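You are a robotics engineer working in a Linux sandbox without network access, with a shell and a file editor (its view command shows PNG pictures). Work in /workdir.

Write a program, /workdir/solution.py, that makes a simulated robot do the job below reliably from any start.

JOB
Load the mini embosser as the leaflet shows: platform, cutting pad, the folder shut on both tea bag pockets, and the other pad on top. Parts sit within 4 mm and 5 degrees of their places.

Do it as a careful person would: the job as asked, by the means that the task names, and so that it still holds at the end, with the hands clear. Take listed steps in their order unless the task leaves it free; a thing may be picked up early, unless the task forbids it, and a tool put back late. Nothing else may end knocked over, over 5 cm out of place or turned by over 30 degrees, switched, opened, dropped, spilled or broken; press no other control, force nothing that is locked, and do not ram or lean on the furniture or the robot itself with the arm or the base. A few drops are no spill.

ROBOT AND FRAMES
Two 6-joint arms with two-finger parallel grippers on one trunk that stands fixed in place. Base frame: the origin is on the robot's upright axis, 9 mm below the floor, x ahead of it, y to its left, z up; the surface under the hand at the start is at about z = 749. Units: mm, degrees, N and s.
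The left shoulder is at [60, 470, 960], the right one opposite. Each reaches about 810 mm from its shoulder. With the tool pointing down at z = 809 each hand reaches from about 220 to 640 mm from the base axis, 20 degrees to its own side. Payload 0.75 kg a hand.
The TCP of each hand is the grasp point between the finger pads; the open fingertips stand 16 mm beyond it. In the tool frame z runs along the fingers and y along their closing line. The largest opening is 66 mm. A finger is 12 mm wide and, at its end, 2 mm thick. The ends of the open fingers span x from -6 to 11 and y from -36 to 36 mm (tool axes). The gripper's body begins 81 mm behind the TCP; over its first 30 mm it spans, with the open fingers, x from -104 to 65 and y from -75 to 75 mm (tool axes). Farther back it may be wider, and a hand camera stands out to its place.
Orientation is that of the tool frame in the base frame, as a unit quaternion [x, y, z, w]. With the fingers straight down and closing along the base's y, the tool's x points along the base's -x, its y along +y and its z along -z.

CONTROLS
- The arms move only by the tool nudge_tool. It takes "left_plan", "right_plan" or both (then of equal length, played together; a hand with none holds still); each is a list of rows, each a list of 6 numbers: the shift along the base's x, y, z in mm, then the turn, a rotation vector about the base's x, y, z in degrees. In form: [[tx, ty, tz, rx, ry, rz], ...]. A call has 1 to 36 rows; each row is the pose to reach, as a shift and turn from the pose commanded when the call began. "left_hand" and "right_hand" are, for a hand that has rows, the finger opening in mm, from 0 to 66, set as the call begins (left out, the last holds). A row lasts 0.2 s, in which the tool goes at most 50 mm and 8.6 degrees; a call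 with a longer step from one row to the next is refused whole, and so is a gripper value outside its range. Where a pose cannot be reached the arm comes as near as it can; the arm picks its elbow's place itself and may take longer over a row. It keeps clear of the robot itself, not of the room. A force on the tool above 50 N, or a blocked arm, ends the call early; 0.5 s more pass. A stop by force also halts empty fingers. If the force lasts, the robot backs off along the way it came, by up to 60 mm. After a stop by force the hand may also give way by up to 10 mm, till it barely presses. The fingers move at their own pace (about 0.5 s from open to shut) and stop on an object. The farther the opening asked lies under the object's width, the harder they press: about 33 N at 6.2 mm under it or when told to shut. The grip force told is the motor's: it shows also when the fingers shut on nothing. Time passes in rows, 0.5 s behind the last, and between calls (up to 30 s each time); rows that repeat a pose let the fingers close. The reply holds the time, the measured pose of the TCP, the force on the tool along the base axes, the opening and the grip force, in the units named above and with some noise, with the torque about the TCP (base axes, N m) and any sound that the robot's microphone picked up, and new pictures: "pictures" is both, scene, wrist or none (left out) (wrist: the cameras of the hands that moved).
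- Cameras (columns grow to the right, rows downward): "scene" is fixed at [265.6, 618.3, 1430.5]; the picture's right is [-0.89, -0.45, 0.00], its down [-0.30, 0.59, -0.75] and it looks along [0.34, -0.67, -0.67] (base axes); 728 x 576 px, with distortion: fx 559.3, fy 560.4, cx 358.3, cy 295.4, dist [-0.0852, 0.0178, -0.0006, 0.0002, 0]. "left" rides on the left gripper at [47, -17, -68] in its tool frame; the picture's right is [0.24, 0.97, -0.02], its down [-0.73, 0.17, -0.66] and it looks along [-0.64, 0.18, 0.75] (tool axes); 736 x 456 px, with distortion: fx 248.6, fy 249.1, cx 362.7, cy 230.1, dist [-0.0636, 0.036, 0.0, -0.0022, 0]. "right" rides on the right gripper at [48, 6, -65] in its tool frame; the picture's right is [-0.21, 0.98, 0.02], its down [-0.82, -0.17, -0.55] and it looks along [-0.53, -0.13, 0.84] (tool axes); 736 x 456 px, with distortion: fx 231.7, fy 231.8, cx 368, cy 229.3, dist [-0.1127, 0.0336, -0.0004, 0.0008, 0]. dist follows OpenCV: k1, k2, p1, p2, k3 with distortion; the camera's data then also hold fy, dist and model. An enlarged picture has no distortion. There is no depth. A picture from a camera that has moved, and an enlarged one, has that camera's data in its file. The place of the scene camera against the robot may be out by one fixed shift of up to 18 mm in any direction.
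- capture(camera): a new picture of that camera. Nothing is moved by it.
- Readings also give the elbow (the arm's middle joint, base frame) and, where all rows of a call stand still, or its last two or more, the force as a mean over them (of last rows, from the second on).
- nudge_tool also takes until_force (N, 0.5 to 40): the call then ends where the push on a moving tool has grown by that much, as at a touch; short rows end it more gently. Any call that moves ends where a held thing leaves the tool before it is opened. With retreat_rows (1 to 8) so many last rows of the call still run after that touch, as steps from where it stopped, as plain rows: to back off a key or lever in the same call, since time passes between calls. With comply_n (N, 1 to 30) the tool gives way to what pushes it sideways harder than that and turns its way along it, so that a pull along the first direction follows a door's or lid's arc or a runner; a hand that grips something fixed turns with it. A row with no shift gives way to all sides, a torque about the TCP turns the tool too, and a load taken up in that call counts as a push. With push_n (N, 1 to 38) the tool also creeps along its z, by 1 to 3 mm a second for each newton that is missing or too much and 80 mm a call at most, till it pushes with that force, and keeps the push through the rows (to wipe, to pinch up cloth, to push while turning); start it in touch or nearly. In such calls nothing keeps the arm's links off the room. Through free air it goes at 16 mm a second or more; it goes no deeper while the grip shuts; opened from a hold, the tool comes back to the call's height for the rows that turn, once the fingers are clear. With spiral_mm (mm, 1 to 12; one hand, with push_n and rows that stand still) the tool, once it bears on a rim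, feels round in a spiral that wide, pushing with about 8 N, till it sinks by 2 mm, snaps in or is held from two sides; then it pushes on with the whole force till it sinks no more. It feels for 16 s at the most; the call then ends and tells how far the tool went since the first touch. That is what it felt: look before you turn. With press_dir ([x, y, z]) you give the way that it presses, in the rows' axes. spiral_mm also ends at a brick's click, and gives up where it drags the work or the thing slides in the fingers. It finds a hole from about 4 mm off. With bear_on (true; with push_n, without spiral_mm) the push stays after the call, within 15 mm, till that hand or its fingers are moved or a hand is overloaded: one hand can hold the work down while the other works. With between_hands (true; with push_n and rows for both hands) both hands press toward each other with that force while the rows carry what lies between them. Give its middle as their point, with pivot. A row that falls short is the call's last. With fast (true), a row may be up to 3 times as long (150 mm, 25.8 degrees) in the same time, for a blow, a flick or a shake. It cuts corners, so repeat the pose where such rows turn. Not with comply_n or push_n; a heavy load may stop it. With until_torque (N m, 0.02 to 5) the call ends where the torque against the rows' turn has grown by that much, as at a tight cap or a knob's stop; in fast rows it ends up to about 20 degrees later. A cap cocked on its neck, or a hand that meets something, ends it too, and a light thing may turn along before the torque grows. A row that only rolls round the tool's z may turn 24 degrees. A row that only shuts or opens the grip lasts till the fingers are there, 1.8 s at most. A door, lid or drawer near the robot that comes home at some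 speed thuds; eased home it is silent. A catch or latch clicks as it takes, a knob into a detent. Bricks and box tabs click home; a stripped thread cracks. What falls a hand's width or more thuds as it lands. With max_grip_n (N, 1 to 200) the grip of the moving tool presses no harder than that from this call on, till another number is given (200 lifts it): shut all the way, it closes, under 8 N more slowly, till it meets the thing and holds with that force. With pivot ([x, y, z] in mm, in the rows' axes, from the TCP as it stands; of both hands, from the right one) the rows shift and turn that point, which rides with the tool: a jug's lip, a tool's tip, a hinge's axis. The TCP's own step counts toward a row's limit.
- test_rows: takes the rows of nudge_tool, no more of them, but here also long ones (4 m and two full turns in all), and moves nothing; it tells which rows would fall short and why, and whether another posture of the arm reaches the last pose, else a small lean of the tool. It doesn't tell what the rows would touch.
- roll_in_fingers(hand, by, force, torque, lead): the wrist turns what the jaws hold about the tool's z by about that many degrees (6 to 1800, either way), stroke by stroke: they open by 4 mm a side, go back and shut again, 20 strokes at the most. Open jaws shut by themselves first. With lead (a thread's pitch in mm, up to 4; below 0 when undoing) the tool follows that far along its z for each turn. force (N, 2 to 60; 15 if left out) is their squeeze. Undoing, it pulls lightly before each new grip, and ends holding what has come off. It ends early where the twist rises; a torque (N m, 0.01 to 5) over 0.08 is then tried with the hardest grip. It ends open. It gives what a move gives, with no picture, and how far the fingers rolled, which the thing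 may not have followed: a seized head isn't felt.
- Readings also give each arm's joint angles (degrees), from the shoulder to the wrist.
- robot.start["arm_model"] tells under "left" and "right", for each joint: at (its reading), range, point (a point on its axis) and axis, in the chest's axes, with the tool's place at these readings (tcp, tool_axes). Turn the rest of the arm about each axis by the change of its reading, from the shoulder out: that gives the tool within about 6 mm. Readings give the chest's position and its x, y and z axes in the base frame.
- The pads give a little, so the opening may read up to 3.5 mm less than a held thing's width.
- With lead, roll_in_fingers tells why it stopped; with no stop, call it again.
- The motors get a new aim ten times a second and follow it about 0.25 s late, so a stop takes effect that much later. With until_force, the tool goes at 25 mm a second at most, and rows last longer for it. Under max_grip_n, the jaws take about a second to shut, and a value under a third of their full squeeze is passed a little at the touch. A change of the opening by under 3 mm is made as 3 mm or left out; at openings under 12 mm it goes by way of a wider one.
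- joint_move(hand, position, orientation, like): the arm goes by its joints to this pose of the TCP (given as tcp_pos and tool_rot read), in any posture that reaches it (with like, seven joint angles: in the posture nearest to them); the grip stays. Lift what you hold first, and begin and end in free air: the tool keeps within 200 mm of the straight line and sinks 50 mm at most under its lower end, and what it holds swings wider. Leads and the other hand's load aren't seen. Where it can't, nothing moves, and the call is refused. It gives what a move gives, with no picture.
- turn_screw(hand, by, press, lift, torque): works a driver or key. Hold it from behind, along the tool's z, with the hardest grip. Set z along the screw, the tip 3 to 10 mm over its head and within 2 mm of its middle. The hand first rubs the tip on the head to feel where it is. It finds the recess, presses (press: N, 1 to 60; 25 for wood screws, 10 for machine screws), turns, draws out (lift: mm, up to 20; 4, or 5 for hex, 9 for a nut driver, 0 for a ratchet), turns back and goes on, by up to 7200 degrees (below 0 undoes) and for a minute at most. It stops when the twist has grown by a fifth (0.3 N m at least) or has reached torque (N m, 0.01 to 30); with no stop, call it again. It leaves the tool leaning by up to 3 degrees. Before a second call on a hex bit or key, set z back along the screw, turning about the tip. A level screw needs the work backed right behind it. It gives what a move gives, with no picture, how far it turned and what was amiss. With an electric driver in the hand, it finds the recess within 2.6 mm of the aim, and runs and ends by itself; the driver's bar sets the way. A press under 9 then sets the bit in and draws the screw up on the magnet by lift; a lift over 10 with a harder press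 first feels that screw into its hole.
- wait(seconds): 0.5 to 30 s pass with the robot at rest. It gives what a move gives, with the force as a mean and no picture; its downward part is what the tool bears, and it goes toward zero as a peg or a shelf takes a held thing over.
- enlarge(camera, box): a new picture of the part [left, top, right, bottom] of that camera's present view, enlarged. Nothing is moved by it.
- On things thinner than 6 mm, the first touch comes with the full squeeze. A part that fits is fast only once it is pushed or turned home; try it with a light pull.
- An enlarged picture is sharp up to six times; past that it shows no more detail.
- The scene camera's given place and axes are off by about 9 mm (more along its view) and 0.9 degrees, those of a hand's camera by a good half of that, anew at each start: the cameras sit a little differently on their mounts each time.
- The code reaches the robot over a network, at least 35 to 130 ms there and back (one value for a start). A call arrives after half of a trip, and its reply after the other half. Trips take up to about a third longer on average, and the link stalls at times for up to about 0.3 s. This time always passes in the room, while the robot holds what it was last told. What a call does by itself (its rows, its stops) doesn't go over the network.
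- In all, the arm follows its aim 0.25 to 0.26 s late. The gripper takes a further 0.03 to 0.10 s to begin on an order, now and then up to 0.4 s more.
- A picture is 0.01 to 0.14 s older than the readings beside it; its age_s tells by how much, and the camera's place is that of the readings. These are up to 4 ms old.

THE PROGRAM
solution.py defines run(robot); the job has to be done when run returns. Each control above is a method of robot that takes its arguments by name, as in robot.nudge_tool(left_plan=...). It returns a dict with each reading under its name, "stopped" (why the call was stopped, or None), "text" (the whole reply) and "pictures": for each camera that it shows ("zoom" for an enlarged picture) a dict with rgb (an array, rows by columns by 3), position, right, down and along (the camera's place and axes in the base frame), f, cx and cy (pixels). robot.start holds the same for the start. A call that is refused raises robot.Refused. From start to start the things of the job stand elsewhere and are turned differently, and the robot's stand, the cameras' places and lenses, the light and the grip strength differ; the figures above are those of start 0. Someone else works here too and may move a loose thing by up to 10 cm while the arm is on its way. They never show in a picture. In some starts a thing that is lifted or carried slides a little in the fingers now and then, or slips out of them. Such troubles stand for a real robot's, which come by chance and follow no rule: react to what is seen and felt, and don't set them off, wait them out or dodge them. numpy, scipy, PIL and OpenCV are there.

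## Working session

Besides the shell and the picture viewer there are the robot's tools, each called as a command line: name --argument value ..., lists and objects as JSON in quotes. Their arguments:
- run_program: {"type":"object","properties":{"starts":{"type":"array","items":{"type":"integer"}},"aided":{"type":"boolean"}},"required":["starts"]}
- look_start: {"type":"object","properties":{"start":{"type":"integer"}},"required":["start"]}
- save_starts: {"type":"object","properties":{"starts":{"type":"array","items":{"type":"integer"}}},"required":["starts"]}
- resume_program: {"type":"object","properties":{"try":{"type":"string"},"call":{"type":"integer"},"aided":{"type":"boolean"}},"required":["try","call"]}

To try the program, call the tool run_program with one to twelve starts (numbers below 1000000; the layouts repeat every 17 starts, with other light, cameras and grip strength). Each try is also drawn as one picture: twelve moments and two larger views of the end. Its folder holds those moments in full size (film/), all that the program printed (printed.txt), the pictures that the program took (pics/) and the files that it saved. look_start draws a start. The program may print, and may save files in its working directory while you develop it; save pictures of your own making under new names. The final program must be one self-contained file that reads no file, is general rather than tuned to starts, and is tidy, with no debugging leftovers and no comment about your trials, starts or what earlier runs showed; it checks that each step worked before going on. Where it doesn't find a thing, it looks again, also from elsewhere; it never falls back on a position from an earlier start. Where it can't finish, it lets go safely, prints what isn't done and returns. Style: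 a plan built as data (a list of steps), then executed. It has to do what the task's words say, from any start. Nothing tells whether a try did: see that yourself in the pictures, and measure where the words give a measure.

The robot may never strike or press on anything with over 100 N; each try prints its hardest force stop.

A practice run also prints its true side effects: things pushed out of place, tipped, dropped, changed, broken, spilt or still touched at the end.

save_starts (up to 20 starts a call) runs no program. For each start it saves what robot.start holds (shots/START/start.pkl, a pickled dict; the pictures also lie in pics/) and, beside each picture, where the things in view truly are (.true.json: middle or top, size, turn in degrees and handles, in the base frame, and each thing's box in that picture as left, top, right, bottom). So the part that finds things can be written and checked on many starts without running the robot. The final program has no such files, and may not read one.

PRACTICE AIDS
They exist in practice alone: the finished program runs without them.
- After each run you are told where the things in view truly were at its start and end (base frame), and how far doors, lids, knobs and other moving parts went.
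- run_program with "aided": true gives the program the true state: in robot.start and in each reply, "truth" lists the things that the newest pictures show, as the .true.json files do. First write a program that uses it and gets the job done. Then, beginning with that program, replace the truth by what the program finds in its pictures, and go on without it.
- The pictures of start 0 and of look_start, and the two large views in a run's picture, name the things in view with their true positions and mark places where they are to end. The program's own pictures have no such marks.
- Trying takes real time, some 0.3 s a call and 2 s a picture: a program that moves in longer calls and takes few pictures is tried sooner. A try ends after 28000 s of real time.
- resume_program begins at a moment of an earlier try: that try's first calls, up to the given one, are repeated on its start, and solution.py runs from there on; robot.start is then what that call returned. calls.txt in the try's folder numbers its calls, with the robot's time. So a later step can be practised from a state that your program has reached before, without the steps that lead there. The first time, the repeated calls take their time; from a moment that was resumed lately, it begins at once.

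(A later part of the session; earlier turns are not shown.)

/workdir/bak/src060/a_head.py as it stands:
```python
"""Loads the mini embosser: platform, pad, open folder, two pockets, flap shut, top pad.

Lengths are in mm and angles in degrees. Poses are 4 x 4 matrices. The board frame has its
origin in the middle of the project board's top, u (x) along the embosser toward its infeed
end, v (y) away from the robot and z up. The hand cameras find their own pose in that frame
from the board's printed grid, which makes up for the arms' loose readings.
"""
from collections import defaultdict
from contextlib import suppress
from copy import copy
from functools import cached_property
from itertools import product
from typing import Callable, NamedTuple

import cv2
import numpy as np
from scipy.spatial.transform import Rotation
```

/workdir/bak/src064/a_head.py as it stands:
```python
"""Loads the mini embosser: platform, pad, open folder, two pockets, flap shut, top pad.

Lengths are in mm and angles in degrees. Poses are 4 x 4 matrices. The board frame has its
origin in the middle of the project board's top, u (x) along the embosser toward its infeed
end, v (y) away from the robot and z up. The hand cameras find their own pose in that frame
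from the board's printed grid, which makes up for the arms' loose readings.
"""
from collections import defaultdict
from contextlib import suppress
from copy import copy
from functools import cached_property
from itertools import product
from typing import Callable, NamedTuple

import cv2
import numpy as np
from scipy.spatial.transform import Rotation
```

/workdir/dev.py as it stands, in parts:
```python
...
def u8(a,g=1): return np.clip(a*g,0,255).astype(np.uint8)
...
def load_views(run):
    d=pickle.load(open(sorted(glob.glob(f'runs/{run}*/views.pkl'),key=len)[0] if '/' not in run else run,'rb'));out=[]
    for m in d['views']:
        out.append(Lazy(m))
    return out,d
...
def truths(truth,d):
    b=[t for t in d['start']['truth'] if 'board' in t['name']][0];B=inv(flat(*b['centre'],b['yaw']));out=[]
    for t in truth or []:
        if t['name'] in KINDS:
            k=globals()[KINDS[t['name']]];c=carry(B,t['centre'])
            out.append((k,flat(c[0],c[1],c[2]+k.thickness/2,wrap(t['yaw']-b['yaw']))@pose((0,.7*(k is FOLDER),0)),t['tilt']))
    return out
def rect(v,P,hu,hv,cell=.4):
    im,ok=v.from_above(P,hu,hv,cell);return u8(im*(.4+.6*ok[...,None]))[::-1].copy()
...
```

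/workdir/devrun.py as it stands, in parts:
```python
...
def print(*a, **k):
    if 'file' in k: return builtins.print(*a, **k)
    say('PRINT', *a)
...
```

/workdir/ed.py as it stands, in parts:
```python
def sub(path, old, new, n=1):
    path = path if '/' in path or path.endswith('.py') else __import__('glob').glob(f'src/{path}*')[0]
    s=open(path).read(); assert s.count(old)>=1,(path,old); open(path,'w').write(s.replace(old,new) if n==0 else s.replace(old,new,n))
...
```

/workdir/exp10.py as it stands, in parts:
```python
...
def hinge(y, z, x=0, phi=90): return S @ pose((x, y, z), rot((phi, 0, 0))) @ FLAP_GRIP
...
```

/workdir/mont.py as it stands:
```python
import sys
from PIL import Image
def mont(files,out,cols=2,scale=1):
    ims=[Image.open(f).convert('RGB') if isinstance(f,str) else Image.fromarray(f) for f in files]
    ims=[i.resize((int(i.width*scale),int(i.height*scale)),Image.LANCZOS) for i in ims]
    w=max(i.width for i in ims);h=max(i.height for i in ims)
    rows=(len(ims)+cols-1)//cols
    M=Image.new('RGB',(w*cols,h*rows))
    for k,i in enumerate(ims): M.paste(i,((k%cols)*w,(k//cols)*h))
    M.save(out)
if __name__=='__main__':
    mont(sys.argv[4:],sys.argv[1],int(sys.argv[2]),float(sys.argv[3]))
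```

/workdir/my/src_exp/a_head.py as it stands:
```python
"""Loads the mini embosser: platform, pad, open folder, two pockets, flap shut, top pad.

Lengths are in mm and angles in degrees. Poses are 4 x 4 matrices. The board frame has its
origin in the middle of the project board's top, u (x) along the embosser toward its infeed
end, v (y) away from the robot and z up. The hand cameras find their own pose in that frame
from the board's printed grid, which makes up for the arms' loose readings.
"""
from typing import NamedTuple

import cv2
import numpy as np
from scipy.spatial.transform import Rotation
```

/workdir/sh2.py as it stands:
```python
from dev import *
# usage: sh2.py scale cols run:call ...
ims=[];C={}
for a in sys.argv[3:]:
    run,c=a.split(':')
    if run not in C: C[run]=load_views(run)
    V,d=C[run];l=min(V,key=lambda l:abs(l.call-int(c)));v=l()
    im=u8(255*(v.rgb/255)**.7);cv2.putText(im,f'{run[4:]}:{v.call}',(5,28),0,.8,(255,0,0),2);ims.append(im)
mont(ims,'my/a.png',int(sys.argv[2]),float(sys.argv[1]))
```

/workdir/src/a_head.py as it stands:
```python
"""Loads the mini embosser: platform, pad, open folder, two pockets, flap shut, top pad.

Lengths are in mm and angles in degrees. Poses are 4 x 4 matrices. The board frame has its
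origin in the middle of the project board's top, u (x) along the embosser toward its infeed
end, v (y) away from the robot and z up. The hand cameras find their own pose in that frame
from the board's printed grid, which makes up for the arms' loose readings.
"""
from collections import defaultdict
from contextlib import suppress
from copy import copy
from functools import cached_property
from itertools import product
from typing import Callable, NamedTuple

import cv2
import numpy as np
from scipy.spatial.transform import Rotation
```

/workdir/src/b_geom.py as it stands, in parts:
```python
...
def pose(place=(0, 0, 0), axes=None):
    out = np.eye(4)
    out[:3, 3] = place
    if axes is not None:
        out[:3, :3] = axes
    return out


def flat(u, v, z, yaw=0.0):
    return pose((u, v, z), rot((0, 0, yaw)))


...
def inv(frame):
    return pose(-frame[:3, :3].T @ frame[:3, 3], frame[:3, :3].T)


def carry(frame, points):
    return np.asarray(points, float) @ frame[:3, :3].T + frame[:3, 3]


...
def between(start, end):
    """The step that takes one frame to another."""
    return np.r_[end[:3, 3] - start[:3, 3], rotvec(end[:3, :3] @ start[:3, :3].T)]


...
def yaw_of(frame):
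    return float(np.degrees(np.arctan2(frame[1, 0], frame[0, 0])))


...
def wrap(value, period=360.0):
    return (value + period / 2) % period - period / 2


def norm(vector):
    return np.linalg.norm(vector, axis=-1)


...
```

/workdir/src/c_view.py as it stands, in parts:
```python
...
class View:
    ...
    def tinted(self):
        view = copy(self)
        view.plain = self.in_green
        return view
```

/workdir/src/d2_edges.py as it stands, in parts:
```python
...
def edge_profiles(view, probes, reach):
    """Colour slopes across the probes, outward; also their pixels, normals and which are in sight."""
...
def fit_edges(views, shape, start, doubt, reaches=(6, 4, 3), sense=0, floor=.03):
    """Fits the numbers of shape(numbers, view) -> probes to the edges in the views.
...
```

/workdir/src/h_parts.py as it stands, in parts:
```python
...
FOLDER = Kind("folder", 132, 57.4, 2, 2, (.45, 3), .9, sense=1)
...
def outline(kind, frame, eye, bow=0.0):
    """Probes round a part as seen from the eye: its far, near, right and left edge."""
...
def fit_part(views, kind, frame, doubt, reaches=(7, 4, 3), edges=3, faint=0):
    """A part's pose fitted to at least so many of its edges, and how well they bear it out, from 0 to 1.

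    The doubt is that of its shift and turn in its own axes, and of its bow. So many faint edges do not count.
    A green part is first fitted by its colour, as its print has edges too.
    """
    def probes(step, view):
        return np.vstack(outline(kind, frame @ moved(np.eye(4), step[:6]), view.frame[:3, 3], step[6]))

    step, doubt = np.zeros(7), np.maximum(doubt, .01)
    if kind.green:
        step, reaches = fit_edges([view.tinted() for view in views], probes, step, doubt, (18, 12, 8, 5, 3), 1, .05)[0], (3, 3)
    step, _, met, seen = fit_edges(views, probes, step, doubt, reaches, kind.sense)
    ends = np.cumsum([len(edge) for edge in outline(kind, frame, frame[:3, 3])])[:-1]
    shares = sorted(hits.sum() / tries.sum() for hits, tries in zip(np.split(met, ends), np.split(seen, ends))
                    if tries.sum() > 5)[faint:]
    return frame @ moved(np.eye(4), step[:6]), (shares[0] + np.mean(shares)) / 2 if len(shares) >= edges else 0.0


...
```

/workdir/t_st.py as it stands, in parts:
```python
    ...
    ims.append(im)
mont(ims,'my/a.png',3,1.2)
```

```bash
cd /workdir && cat src/d2_edges.py src/c_view.py && cat > t_f2.py <<'E'
from dev import *
ims=[]
for a in sys.argv[1:]:
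    run,c=a.split(':');V,d=load_views(run)
    v=[l for l in V if l.call==int(c)][0]();f=[t for t in truths(v.truth,d) if t[0] is FOLDER][0][1]
    im=rect(v,f@pose((0,25,0)),85,75,.4);ims.append(u8(255*(im/255)**.6))
    for e in outline(FOLDER,f,v.frame[:3,3]):
        s,_,_,seen=edge_profiles(v,e,5)
        if seen.any(): print(a,seen.sum(),np.median(s[seen].mean(2),0))
mont(ims,'my/a.png',3,1)
E
python3 t_f2.py 072_start105:2 072_start105:7 072_start105:19 072_start109:7 072_start108:120 072_start108:122
```

```text
# ---------------------------------------------------------------- edges of known shapes

def stroke(start, end, outward, spacing=4.0, trim=2.0):
    """Probes along a straight edge: each is a point, a point 1 mm on, and a point 1 mm outside."""
    start, end = np.asarray(start, float), np.asarray(end, float)
    length, way = norm(end - start), unit(end - start)
    points = start + np.linspace(trim, length - trim, max(2, int(length / spacing)))[:, None] * way
    return np.stack([points, points + way, points + np.asarray(outward, float)], 1)


def edge_profiles(view, probes, reach):
    """Colour slopes across the probes, outward; also their pixels, normals and which are in sight."""
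    at, on, out = np.moveaxis(view.pixels(probes), 1, 0)
    way = unit(on - at)
    normal = way[:, ::-1] * (-1, 1)
    normal *= np.where(((out - at) * normal).sum(1) < 0, -1, 1)[:, None]
    line = at[:, None] + np.arange(-reach - 1, reach + 1.01, .5)[:, None] * normal[:, None]
    seen = view.shows(line).all(1)
    colour = np.mean([view.sample(view.plain, line + slide * way[:, None]) for slide in (-3, -1.5, 0, 1.5, 3)], 0)
    return colour[:, 4:] - colour[:, :-4], at, normal, seen


def find_edges(view, probes, reach, sense=0, floor=.03):
    """The edge within `reach` pixels of each probe: its pixel, its normal, whether found, whether in sight.

    A sense of 1 asks for a brighter inside, -1 for a darker one, 0 for any change of colour.
    """
    slopes, at, normal, seen = edge_profiles(view, probes, reach)
    power = -sense * slopes.mean(2) if sense else norm(slopes) / np.sqrt(3)
    steps = np.linspace(-reach, reach, power.shape[1])
    crest = np.zeros_like(power, bool)
    crest[:, 1:-1] = (power[:, 1:-1] >= power[:, 2:]) & (power[:, 1:-1] > power[:, :-2]) & (power[:, 1:-1] > floor)
    best = (crest * np.sqrt(np.abs(power)) * np.exp(-(steps / reach) ** 2)).argmax(1).clip(1, len(steps) - 2)
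    before, peak, after = (power[np.arange(len(best)), best + i] for i in (-1, 0, 1))
    offset = steps[best] + .25 * np.clip((after - before) / np.maximum(2 * peak - before - after, 1e-6), -1, 1)
    return at + offset[:, None] * normal, normal, seen & crest.any(1), seen


def fit_edges(views, shape, start, doubt, reaches=(6, 4, 3), sense=0, floor=.03):
    """Fits the numbers of shape(numbers, view) -> probes to the edges in the views.

    Gives the numbers, their standard errors and, for each probe, how often it was met and was in sight.
    """
    start, doubt = np.asarray(start, float), np.asarray(doubt, float)
    numbers, nudges = start.copy(), np.eye(len(start)) * .01
    for reach in reaches:
        slopes, misses, found, seen = [], [], [], []
        for view in views:
            probes = shape(numbers, view)
            pixels, normal, hit, visible = find_edges(view, probes, reach, sense, floor)
            here = view.pixels(probes[:, 0])
            slopes.append(np.array([((view.pixels(shape(numbers + nudge, view)[:, 0]) - here) * normal).sum(1) / .01
                                    for nudge in nudges]).T * hit[:, None])
            misses.append(((pixels - here) * normal).sum(1))
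            found.append(hit)
            seen.append(visible)
        slope, miss, hit = np.vstack(slopes), np.concatenate(misses), np.concatenate(found)
        step = np.zeros(len(start))
        for width in np.geomspace(reach, .8, 8):
            weight = hit / (1 + ((miss - slope @ step) / width) ** 2) ** 2
            information = slope.T @ (slope * weight[:, None]) + np.diag(doubt ** -2.0)
            step = np.linalg.solve(information, slope.T @ (weight * miss) - (numbers - start) / doubt ** 2)
        numbers = numbers + step
    met = (hit & (np.abs(miss - slope @ step) < 1.3)).reshape(len(views), -1)
    return numbers, np.sqrt(np.diag(np.linalg.inv(information))), met.sum(0), np.sum(seen, 0)


# ---------------------------------------------------------------- pictures

class View:
    """One picture with its lens; `frame` is the camera's pose in the frame of the work."""

    def __init__(self, picture):
        self.rgb = np.asarray(picture["rgb"])[..., :3].astype(np.float32)
        self.rows, self.cols = self.rgb.shape[:2]
        self.focal = np.array([picture["f"], picture.get("fy") or picture["f"]], float)
        self.centre = np.array([picture["cx"], picture["cy"]], float)
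        dist = picture.get("dist")
        self.dist = np.zeros(5) if dist is None else np.array(dist, float)
        axes = np.array([picture["right"], picture["down"], picture["along"]], float).T
        self.told = pose(picture["position"], Rotation.from_matrix(axes).as_matrix())
        self.frame = self.told
        self.clear = np.ones((self.rows, self.cols), bool)
        self.log = np.log(self.rgb + 12)
        self.plain = cv2.morphologyEx(self.log, cv2.MORPH_OPEN, np.ones((5, 5), np.uint8))     # without the grid
        corners = np.array([[0, 0], [self.cols, 0], [0, self.rows], [self.cols, self.rows]])
        self.widest = (self.rays(corners)[:, :2] ** 2).sum(1).max() * 1.2

    def distort(self, x, y):
        k1, k2, p1, p2, k3 = self.dist
        r2 = x * x + y * y
        gain = 1 + r2 * (k1 + r2 * (k2 + r2 * k3))
        return (x * gain + 2 * p1 * x * y + p2 * (r2 + 2 * x * x),
                y * gain + p1 * (r2 + 2 * y * y) + 2 * p2 * x * y)

    def rays(self, pixels):
        """Directions of pixels in the camera's frame, with z = 1."""
        k1, k2, _, _, k3 = self.dist
        goal = (np.asarray(pixels, float) - self.centre) / self.focal
        radii = np.linspace(0, 3, 600)
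        seen = np.maximum.accumulate(radii * (1 + k1 * radii ** 2 + k2 * radii ** 4 + k3 * radii ** 6))
        aim = goal
        for _ in range(3):
            plain = unit(aim) * np.interp(norm(aim), seen, radii)[:, None]
            aim = aim + goal - np.stack(self.distort(*plain.T), 1)
        return np.c_[plain, np.ones(len(plain))]

    def pixels(self, points, frame=None):
        """Where points of the work's frame show; far outside the picture if they do not."""
        local = carry(inv(self.frame if frame is None else frame), points)
        depth = np.maximum(local[..., 2], 1e-3)
        x, y = local[..., 0] / depth, local[..., 1] / depth
        out = np.stack(self.distort(x, y), -1) * self.focal + self.centre
        out[x * x + y * y > self.widest] = -1e4
        return out

    def shows(self, pixels, margin=2):
        col, row = pixels[..., 0], pixels[..., 1]
        inside = (col > margin) & (col < self.cols - 1 - margin) & (row > margin) & (row < self.rows - 1 - margin)
        return inside & self.clear[np.where(inside, row + .5, 0).astype(int), np.where(inside, col + .5, 0).astype(int)]

    def sample(self, image, pixels):
        return cv2.remap(image, pixels.astype(np.float32), None, cv2.INTER_LINEAR, borderMode=cv2.BORDER_REPLICATE)

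    def on_plane(self, pixels, z=0.0):
        rays = self.rays(pixels) @ self.frame[:3, :3].T
        return self.frame[:3, 3] + rays * ((z - self.frame[2, 3]) / np.minimum(rays[:, 2], -1e-3))[:, None]

    def from_above(self, plane, half_u, half_v, cell, screens=EMBOSSER):
        """The picture laid out on a plane round its origin (rows along y), and where it is valid."""
        points = carry(plane, lattice(half_u, half_v, cell))
        pixels = self.pixels(points)
        return self.sample(self.rgb, pixels), self.shows(pixels) & ~hidden(self.frame[:3, 3], points, screens)

    def ground(self):
        """The log colour of the bare board."""
        colours, valid = self.from_above(np.eye(4), *GRID_HALF, 3.7)
        colours = np.log(colours[valid] + 12) if valid.any() else self.log[self.clear]
        order = np.argsort(colours.mean(1))
        return np.median(colours[order[len(order) // 4:len(order) // 2 + 1]], 0)

    @cached_property
    def in_green(self):
        """The picture for finding edges, with all but the green things left out."""
        red, green, _ = np.moveaxis(self.log - self.ground(), 2, 0)
        return np.dstack([cv2.GaussianBlur(green - red, (0, 0), 1).clip(.05, .45)] * 3)

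    def tinted(self):
        view = copy(self)
        view.plain = self.in_green
        return view
072_start105:2 37 [-0.01 -0.05 -0.16 -0.25 -0.26 -0.23 -0.13 -0.06 -0.05 -0.05 -0.04 -0.03  0.    0.02  0.02  0.01  0.    0.    0.    0.    0.  ]
072_start105:2 37 [-0.    0.   -0.   -0.   -0.   -0.   -0.   -0.   -0.03 -0.16 -0.4  -0.65 -0.66 -0.49 -0.21 -0.04  0.06  0.07  0.03  0.01  0.01]
072_start105:2 16 [ 0.   -0.   -0.   -0.   -0.    0.   -0.   -0.   -0.07 -0.3  -0.67 -0.98 -1.07 -0.88 -0.52 -0.17  0.02  0.04  0.02  0.01  0.  ]
072_start105:2 16 [-0.   -0.   -0.   -0.   -0.   -0.05 -0.18 -0.4  -0.56 -0.56 -0.41 -0.17 -0.01  0.04  0.02  0.01  0.01  0.01  0.01  0.01  0.01]
072_start105:7 37 [-0.03 -0.12 -0.26 -0.32 -0.31 -0.22 -0.08 -0.01  0.    0.   -0.   -0.    0.    0.01  0.01  0.    0.    0.    0.    0.    0.  ]
072_start105:7 29 [-0.   -0.   -0.   -0.   -0.   -0.   -0.   -0.02 -0.11 -0.37 -0.76 -0.94 -1.19 -1.02 -0.47  0.06  0.23  0.3   0.31  0.24  0.15]
072_start105:7 16 [-0.   -0.   -0.   -0.   -0.   -0.   -0.   -0.01 -0.06 -0.23 -0.59 -0.82 -0.95 -0.81 -0.54 -0.22 -0.03  0.   -0.   -0.01 -0.01]
072_start105:7 16 [-0.   -0.   -0.   -0.   -0.02 -0.08 -0.22 -0.41 -0.53 -0.51 -0.36 -0.15 -0.01  0.04  0.03  0.01  0.01  0.01  0.    0.    0.  ]
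072_start105:19 37 [-0.24 -0.25 -0.19 -0.07  0.    0.   -0.01 -0.02 -0.04 -0.03 -0.01  0.01  0.02  0.02  0.01  0.    0.    0.    0.    0.   -0.  ]
072_start105:19 37 [-0.   -0.   -0.   -0.   -0.   -0.   -0.   -0.   -0.02 -0.11 -0.28 -0.54 -0.62 -0.5  -0.34 -0.07  0.01  0.02  0.02  0.01  0.01]
072_start105:19 16 [ 0.    0.   -0.   -0.   -0.   -0.   -0.   -0.   -0.02 -0.11 -0.36 -0.73 -1.03 -1.   -0.71 -0.34 -0.05  0.07  0.08  0.05  0.03]
072_start105:19 16 [-0.   -0.   -0.   -0.01 -0.04 -0.1  -0.22 -0.38 -0.49 -0.47 -0.34 -0.17 -0.03  0.02  0.01  0.01  0.    0.    0.    0.    0.  ]
072_start109:7 37 [-0.   -0.   -0.   -0.01 -0.05 -0.14 -0.25 -0.29 -0.25 -0.15 -0.04  0.01  0.01  0.   -0.    0.    0.01  0.01  0.01  0.01  0.  ]
072_start109:7 37 [-0.   -0.   -0.03 -0.12 -0.4  -0.75 -1.07 -1.09 -0.73 -0.17  0.15  0.38  0.33  0.25  0.15  0.08  0.05  0.03  0.02  0.01  0.01]
072_start109:7 16 [-0.   -0.   -0.   -0.   -0.   -0.   -0.02 -0.11 -0.35 -0.71 -0.97 -1.01 -0.8  -0.44 -0.12 -0.02  0.   -0.    0.   -0.   -0.  ]
072_start109:7 16 [-0.   -0.   -0.   -0.01 -0.06 -0.18 -0.35 -0.47 -0.47 -0.34 -0.14 -0.    0.04  0.03  0.02  0.02  0.01  0.01  0.01  0.01  0.01]
072_start108:120 37 [-0.01 -0.04 -0.12 -0.21 -0.24 -0.21 -0.13 -0.03 -0.   -0.   -0.01 -0.02 -0.01 -0.01  0.01  0.01  0.01  0.01  0.    0.    0.  ]
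072_start108:120 37 [-0.   -0.   -0.   -0.   -0.   -0.01 -0.07 -0.23 -0.45 -0.63 -0.65 -0.5  -0.27 -0.07  0.05  0.06  0.04  0.03  0.03  0.03  0.02]
072_start108:120 16 [-0.   -0.   -0.   -0.   -0.   -0.   -0.02 -0.12 -0.35 -0.67 -0.92 -0.99 -0.81 -0.49 -0.17  0.02  0.08  0.05  0.04  0.03  0.02]
072_start108:120 16 [-0.   -0.   -0.   -0.   -0.   -0.01 -0.04 -0.13 -0.29 -0.42 -0.44 -0.37 -0.2  -0.06 -0.01 -0.   -0.    0.    0.    0.    0.  ]
072_start108:122 37 [-0.   -0.   -0.02 -0.07 -0.12 -0.16 -0.16 -0.11 -0.06 -0.05 -0.06 -0.07 -0.06 -0.03 -0.    0.01  0.01  0.    0.    0.    0.  ]
072_start108:122 37 [-0.   -0.   -0.   -0.   -0.   -0.   -0.03 -0.15 -0.35 -0.55 -0.64 -0.55 -0.33 -0.1   0.03  0.06  0.05  0.03  0.03  0.02  0.02]
072_start108:122 16 [ 0.   -0.   -0.   -0.   -0.   -0.   -0.01 -0.05 -0.18 -0.4  -0.64 -0.76 -0.68 -0.41 -0.12  0.08  0.14  0.11  0.08  0.05  0.05]
072_start108:122 16 [-0.   -0.   -0.   -0.   -0.   -0.01 -0.07 -0.19 -0.35 -0.44 -0.43 -0.3  -0.15 -0.04  0.    0.    0.    0.01  0.01  0.01  0.01]
```

View /workdir/my/a.png

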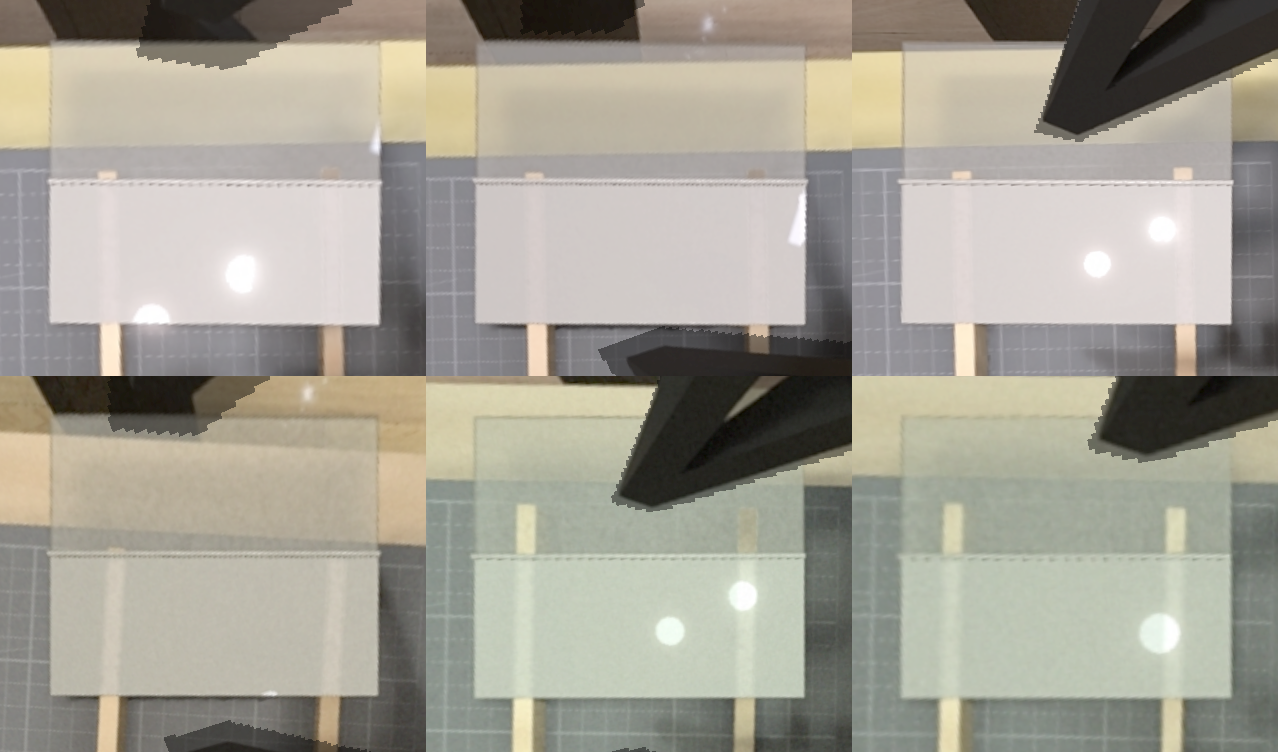

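```bash
cd /workdir && ls runs | tail -60 | tr '\n' ' '; cat > t_f3.py <<'E'
from dev import *
ims=[]
for p in sys.argv[1:]:
  for r in sorted(glob.glob(f'runs/{p}*/views.pkl')):
    V,d=load_views(r)
    L=[l() for l in V if l.side=='left' and l.call<12][-6:]
    if not L: continue
    T=[t for v in L for t in truths(v.truth,d) if t[0] is FOLDER]
    if not T: continue
    f=T[0][1]
    out=[]
    for w in (54.4,55.4,56.4,57.4,58.4):
        K=FOLDER._replace(width=w)
        fr,sc=fit_part(L,K,f@pose((0,(w-57.4)/2,0)),(4,4,5,0,0,4,1),(9,5,3),3);out.append(sc)
    print(r[5:-10],np.round(out,2),round(yaw_of(f)))
    im=rect(L[0],f@pose((0,25,0)),75,62,.7);ims.append(u8(255*(im/255)**.6))
mont(ims,'my/a.png',6,1)
E
python3 t_f3.py 064 072
```

```text
059_start56 059_start57 059_start58 059_start59 059_start60 059_start61 059_start62 059_start63 059_start64 060_start65 060_start66 060_start67 060_start68 060_start69 060_start70 060_start71 060_start72 060_start73 060_start74 060_start75 060_start78 061_start78 062_start78 063_start31 063_start32 063_start53 063_start59 063_start65 064_start76 064_start77 064_start79 064_start80 064_start81 064_start82 064_start83 064_start84 064_start85 064_start90 064_start95 064_start99 065_start76 066_start76 067_start76 068_start76 068_start80 069_start76 070_start76 071_start76 072_start100 072_start101 072_start102 072_start103 072_start104 072_start105 072_start106 072_start107 072_start108 072_start109 072_start110 072_start112 064_start76 [0.27 0.3  0.88 0.91 0.71] -14
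064_start77 [0.37 0.37 0.76 0.98 0.89] -3
064_start79 [1.   0.99 0.92 0.88 0.9 ] -171
064_start80 [0.95 0.91 0.96 0.96 0.75] 0
064_start81 [0.27 0.29 0.88 0.95 0.79] -9
064_start82 [0.97 0.97 0.68 0.86 0.85] -165
064_start83 [0.82 0.82 0.56 0.97 0.97] -165
064_start84 [0.53 0.39 0.76 0.96 0.96] -3
064_start85 [0.97 0.98 0.9  0.96 0.95] -179
064_start90 [0.74 0.42 0.77 0.97 0.78] 0
064_start95 [1.   0.99 0.98 0.65 0.66] 171
064_start99 [0.91 0.98 0.46 0.86 0.8 ] -165
072_start100 [0.93 0.95 0.37 0.91 0.92] -165
072_start101 [0.91 0.76 0.95 0.97 0.81] -3
072_start102 [0.94 0.99 0.83 0.63 0.62] -179
072_start103 [0.95 0.49 0.88 0.99 0.75] 4
072_start104 [0.99 0.99 0.97 0.45 0.85] 177
072_start105 [1.   0.99 0.96 0.38 0.5 ] 179
072_start106 [0.9  0.94 0.61 0.89 0.92] -168
072_start107 [0.98 0.91 0.85 0.96 0.75] 0
072_start108 [0.99 0.99 0.97 0.77 0.8 ] -180
072_start109 [1.   0.99 0.97 0.56 0.49] -177
072_start110 [0.38 0.49 0.8  0.91 0.8 ] -14
072_start112 [0.98 0.98 0.82 0.99 0.98] 171
```

View /workdir/my/a.png

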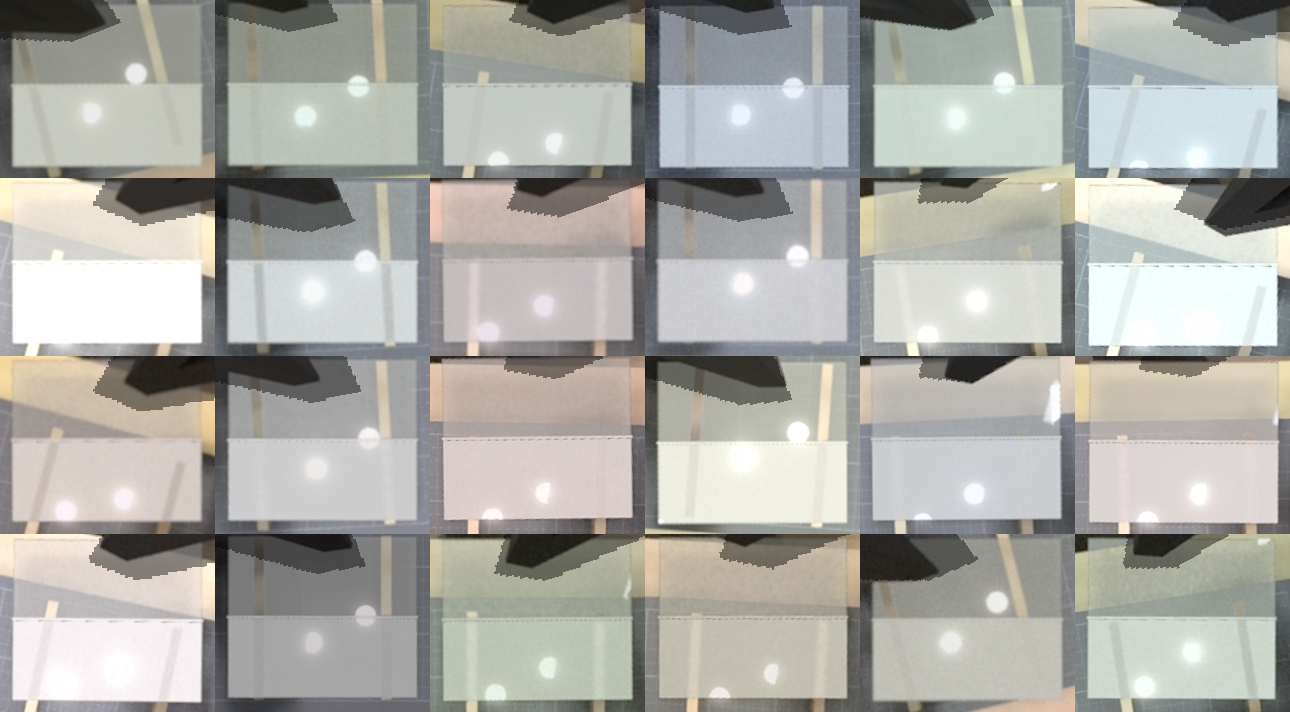

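```bash
cd /workdir && cat > t_f4.py <<'E'
from dev import *
def variant(v,k):
    w=copy(v)
    if k: w.plain=cv2.morphologyEx(cv2.morphologyEx(v.log,cv2.MORPH_CLOSE,np.ones((k,k),np.uint8)),cv2.MORPH_OPEN,np.ones((5,5),np.uint8))
    return w
R={0:[],3:[],5:[]};M={0:[],3:[],5:[]}
for p in sys.argv[1:]:
  for r in sorted(glob.glob(f'runs/{p}*/views.pkl')):
    V,d=load_views(r)
    L=[l() for l in V if l.side=='left' and l.call<24]
    if len(L)<7: continue
    T=[t for v in L for t in truths(v.truth,d) if t[0] is FOLDER]
    if not T: continue
    f=T[0][1];line=r[5:-10]+' %4d'%yaw_of(f)
    for k in R:
        W=[variant(v,k) for v in L]
        fr,sc=fit_part(W[1:7],FOLDER,f,(4,4,5,0,0,4,1),(9,5,3),3);M[k].append(sc)
        one=[fit_part([w],FOLDER,f,(4,4,5,0,0,4,1),(9,5,3),4) for w in W[1:]]
        R[k]+=[(s,*between(f,g)[:3]) for g,s in one if s>0]
        line+=' | %.2f'%sc+' '+' '.join('%2d'%min(99,100*s) for g,s in one[-3:])
    if abs(yaw_of(f))>90: print(line)
for k in R:
    a=np.array(R[k]);print(k,'multi min',np.sort(M[k])[:5],'single >.6',(a[:,0]>.6).mean(),'>.75',(a[:,0]>.75).mean(),a[a[:,0]>.6,1:].mean(0),a[a[:,0]>.6,1:].std(0))
E
python3 t_f4.py 059 060 064 072
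```

```text
059_start53  177 | 0.91  0 93 37 | 0.97  0 96 97 | 0.97  0 94 97
059_start54  179 | 0.92 99 37 97 | 0.97 99 96 96 | 0.96 99 92 98
059_start55 -168 | 0.94 99 71 95 | 0.96 99 96 94 | 0.96 99 96 95
059_start57 -180 | 0.95 99 94 96 | 0.97 99 94 97 | 0.97 98 94 97
059_start58 -177 | 0.98 99 37 98 | 0.99 99 98 97 | 0.98 99 98 97
059_start61  171 | 0.96 99 99 99 | 0.98 99 98 98 | 0.98 99 96 98
059_start62 -171 | 0.97  0 98 97 | 0.98  0 99 98 | 0.98  0 99 96
060_start65 -165 | 0.82 97 46 83 | 0.98 99 95 98 | 0.98 99 92 98
060_start66 -165 | 0.86  0 85 94 | 0.98  0 96 97 | 0.98  0 98 96
060_start68 -179 | 0.45 41 37 37 | 0.99 99 98 98 | 0.98 96 96 98
060_start70  177 | 0.56 99 37 43 | 0.96 99 95 97 | 0.96 99 90 97
060_start71  179 | 0.80 97 37 81 | 0.98 99 98 98 | 0.98 99 96 98
060_start72 -168 | 0.98  0 94 97 | 0.99  0 99 96 | 0.98  0 98 96
060_start74 -180 | 0.89 99 98 96 | 0.92 99 97 98 | 0.91 98 97 98
060_start75 -177 | 0.98 99 97 98 | 0.98 99 98 97 | 0.98 99 96 97
060_start78  171 | 0.50 41 72 76 | 0.99 99 97 98 | 0.98 99 97 96
064_start79 -171 | 0.88 45 96 87 | 0.99 99 98 98 | 0.99 99 98 98
064_start82 -165 | 0.86 42 98 97 | 0.99 99 96 98 | 0.98 99 96 98
064_start83 -165 | 0.97 95 97 96 | 0.99 98 97 97 | 0.98 97 97 97
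064_start85 -179 | 0.96 62 97 96 | 0.97 98 98 98 | 0.97 96 98 98
064_start95  171 | 0.65 37 89 91 | 0.99 97 98 94 | 0.98 95 98 94
064_start99 -165 | 0.86 71 96 95 | 0.98 98 96 98 | 0.98 99 96 96
072_start100 -165 | 0.91 77 98 98 | 0.94 82 98 98 | 0.95 87 98 98
072_start102 -179 | 0.63 45 83 37 | 0.99 98 98 96 | 0.99 98 98 96
072_start104  177 | 0.45 37 37 41 | 0.95 94 96 97 | 0.96 93 97 97
072_start105  179 | 0.38 41 69 48 | 0.97 97 98 98 | 0.97 97 98 97
072_start106 -168 | 0.89 84 98 94 | 0.91 98 96 98 | 0.92 97 96 98
072_start108 -180 | 0.80 41 67 74 | 0.96 96 97 97 | 0.96 96 97 96
072_start109 -177 | 0.56  0 37 37 | 0.99  0 99 99 | 0.99  0 99 99
072_start112  171 | 0.99 99 98 97 | 0.99 98 98 98 | 0.98 96 98 96
0 multi min [0.38 0.45 0.45 0.5  0.56] single >.6 0.7805755395683454 >.75 0.7302158273381295 [ 0.04 -0.05  0.53] [0.41 1.03 0.76]
3 multi min [0.83 0.87 0.9  0.91 0.91] single >.6 0.9963369963369964 >.75 0.989010989010989 [ 0.02 -0.23  0.18] [0.42 1.08 0.68]
5 multi min [0.82 0.86 0.87 0.9  0.91] single >.6 0.9963369963369964 >.75 0.9853479853479854 [ 0.02 -0.24  0.04] [0.42 1.08 0.66]
```

```bash
cd /workdir && cat ed.py && python3 - <<'E'
from ed import *
sub('c_view','''    def tinted(self):
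        view = copy(self)
        view.plain = self.in_green
        return view
''','''    @cached_property
    def seamless(self):
        """The picture for finding edges, without thin dark lines such as the shade along a hinge."""
        return without_grid(cv2.morphologyEx(self.log, cv2.MORPH_CLOSE, np.ones((3, 3), np.uint8)))

    def showing(self, plain):
        view = copy(self)
        view.plain = plain
        return view
''')
sub('c_view','''cv2.morphologyEx(self.log, cv2.MORPH_OPEN, np.ones((5, 5), np.uint8))     # without the grid''','without_grid(self.log)')
sub('c_view','''class View:''','''def without_grid(image):
    return cv2.morphologyEx(image, cv2.MORPH_OPEN, np.ones((5, 5), np.uint8))


class View:''')
sub('h_parts','''        step, reaches = fit_edges([view.tinted() for view in views], probes, step, doubt, (18, 12, 8, 5, 3), 1, .05)[0], (3, 3)
''','''        tinted = [view.showing(view.in_green) for view in views]
        step, reaches = fit_edges(tinted, probes, step, doubt, (18, 12, 8, 5, 3), 1, .05)[0], (3, 3)
    if kind is FOLDER:
        views = [view.showing(view.seamless) for view in views]
''')
E
grep -n "tinted" src/*.py devlog.py devrun.py; sed -n 108,142p runs/072_start102/calls.txt | cut -c1-150; python3 sh2.py .62 3 072_start102:113 072_start102:115 072_start102:117 072_start112:100 072_start112:105 072_start112:109
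```

```text
def sub(path, old, new, n=1):
    path = path if '/' in path or path.endswith('.py') else __import__('glob').glob(f'src/{path}*')[0]
    s=open(path).read(); assert s.count(old)>=1,(path,old); open(path,'w').write(s.replace(old,new) if n==0 else s.replace(old,new,n))
def fn(path, head, new):
    """replace the def/class starting with `head` (incl. indentation) up to next def at same or lower indentation"""
    import re
    path = path if '/' in path or path.endswith('.py') else __import__('glob').glob(f'src/{path}*')[0]
    s=open(path).read(); i=s.index('\n'+head)+1; ind=len(head)-len(head.lstrip())
    m=re.compile(r'\n+(?= {0,%d}\S)|\n*\Z'%ind).search(s,i+len(head))
    open(path,'w').write(s[:i]+new.strip('\n')+s[m.start():])
src/h_parts.py:57:        tinted = [view.showing(view.in_green) for view in views]
src/h_parts.py:58:        step, reaches = fit_edges(tinted, probes, step, doubt, (18, 12, 8, 5, 3), 1, .05)[0], (3, 3)
108 263.8 s nudge_tool
109 265.6 s nudge_tool
110 266.8 s nudge_tool
111 270.2 s nudge_tool
112 276.4 s nudge_tool
113 278.2 s nudge_tool
114 282.3 s nudge_tool
115 286.5 s nudge_tool
116 288.2 s nudge_tool
117 290.3 s nudge_tool
118 291.5 s nudge_tool
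119 298.1 s nudge_tool
120 299.7 s nudge_tool
121 301.1 s nudge_tool
122 302.3 s nudge_tool
123 304.2 s nudge_tool
124 305.4 s nudge_tool
125 307.4 s nudge_tool
126 309.0 s nudge_tool
127 314.7 s nudge_tool
128 315.9 s nudge_tool
129 320.1 s nudge_tool
130 323.9 s nudge_tool
131 326.9 s nudge_tool
132 329.9 s nudge_tool
133 333.5 s nudge_tool
134 336.2 s nudge_tool
135 344.2 s nudge_tool
136 345.8 s nudge_tool
137 347.2 s nudge_tool
138 349.0 s nudge_tool
139 350.2 s nudge_tool
140 354.2 s nudge_tool
141 356.2 s nudge_tool
142 357.6 s nudge_tool
```

View /workdir/my/a.png

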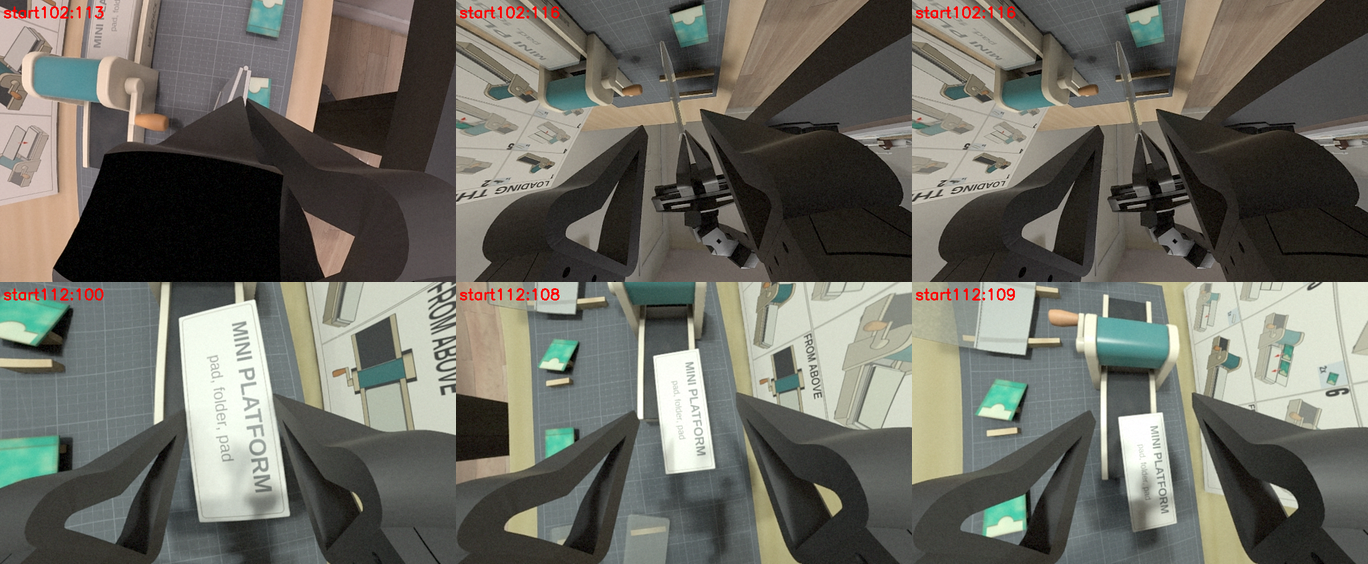

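```bash
cd /workdir && cat tq.py; cat devlog.py | head -90; python3 - <<'E'
from dev import *
V,d=load_views('072_start112')
b=[t for t in d['start']['truth'] if 'board' in t['name']][0];B=inv(flat(*b['centre'],b['yaw']))
last={}
for l in V:
    for i,t in enumerate(l.m['truth'] or []):
        if 'embosser' in t['name'] or 'board' in t['name'] or 'pocket' in t['name']:
            c=carry(B,t['centre']);key=t['name']+(str(c[0]>0) if 'pocket' in t['name'] else '')
            if key not in last or norm(last[key]-c)>1.5: print(l.call,t['name'],np.round(c),wrap(t['yaw']-b['yaw']),t['tilt']);last[key]=c
E
```

```text
from dev import *
# tq.py RUN from to : jaws, heels and all stacked parts per call
V,d=load_views(sys.argv[1]);B=inv(board_of(d['start']['truth']));L,R=arms_of(sys.argv[1],sys.argv[4] if len(sys.argv)>4 else 7)
last=None
for c,n,r in d['replies']:
    if int(sys.argv[2])<=c<=int(sys.argv[3]) and 'right_opening' in r:
        R.read(r);hs=[carry(R.tip,np.add(HEEL,(0,s*R.opening/2,0))) for s in (-1,1)]
        ts=sorted([(carry(B,t['centre'])[2],'%s(%.0f %.0f %.0f)'%(t['name'].split()[-1][:3],*(carry(B,t['centre'])[:2]-(15,75)),wrap(t['yaw']-yaw_of(inv(B)),180))) for t in r['truth'] if t['name'] in KINDS and carry(B,t['centre'])[2]>30])
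        s=' '.join(t[1] for t in ts).replace('-0 ','0 ').replace('-0)','0)')
        print(c,r['right_opening'],r['right_grip_force'],*[(h-(15,75,0)).round(1) for h in hs],s if s!=last else '');last=s


# ---- development logging (never part of the final program)
import pickle, traceback, time
np.set_printoptions(precision=2, suppress=True, linewidth=200)
DEV = {"views": [], "calls": 0, "log": open("dev.txt", "w"), "replies": []}
def say(*a):
    print(f"[{DEV['calls']}]", *a, file=DEV["log"], flush=True)
class Logged:
    def __init__(self, robot):
        self._r = robot; self.start = robot.start; self.Refused = robot.Refused
    def __getattr__(self, name):
        f = getattr(self._r, name)
        def call(**k):
            DEV["calls"] += 1
            r = f(**k)
            DEV["last"] = r
            DEV["replies"].append((DEV["calls"], name, {a: b for a, b in r.items() if a not in ("pictures",)}))
            t = r.get("text", "")
            if r.get("stopped") or "sound" in t or "hear" in t: say("!!", r.get("stopped"), [l for l in t.splitlines() if "sound" in l or "hear" in l])
            return r
        return call
_picture = Arm.picture
def _logged_picture(self, reply):
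    v = _picture(self, reply)
    p = reply["pictures"][self.side]
    v.call = DEV["calls"]
    DEV["views"].append(dict(call=DEV["calls"], side=self.side, pic={a: b for a, b in p.items() if a != "rgb"}, frame=v.frame, tip=v.tip,
        joints=v.joints, opening=v.opening, located=v.located, clear=np.packbits(v.clear), truth=reply.get("truth"),
        jpg=cv2.imencode(".png", np.asarray(p["rgb"])[..., :3])[1]))
    return v
Arm.picture = _logged_picture
def dev_run(body, robot):
    t = time.process_time()
    try: body(Logged(robot))
    except Exception:
        say(traceback.format_exc()); print(traceback.format_exc()[-400:])
    finally:
        say("cpu", time.process_time() - t)
        pickle.dump(dict(views=DEV["views"], replies=DEV["replies"], start={a: b for a, b in robot.start.items() if a != "pictures"}), open("views.pkl", "wb"))

def checkpoint(name, *arms):
    out = []
    for a in arms:
        d = {k: v for k, v in vars(a).items() if k not in ("robot", "chain", "model")}
        out.append((d, vars(a.chain), {k: v for k, v in vars(a.model).items() if k != "chain"}))
    pickle.dump(out, open(name + ".ckpt", "wb")); say("checkpoint", name)
def restore(robot, path):
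    arms = []
    for d, c, m in pickle.load(open(path, "rb")):
        a = Arm.__new__(Arm); vars(a).update(d); a.robot = robot
        a.chain = Chain.__new__(Chain); vars(a.chain).update(c)
        a.model = Calibration.__new__(Calibration); vars(a.model).update(m); a.model.chain = a.chain
        arms.append(a)
    return arms
1 small tea bag pocket [ -76. -110.   11.] 5.0 0
1 small tea bag pocket [  39. -111.   11.] -3.0 0
1 mini embosser [-62.  75.  49.] 0.0 0
1 grey project board [0. 0. 0.] 0.0 0
96 small tea bag pocket [-106. -108.    8.] -16.0 13
96 mini embosser [-116.   66.   49.] -5.0 0
```

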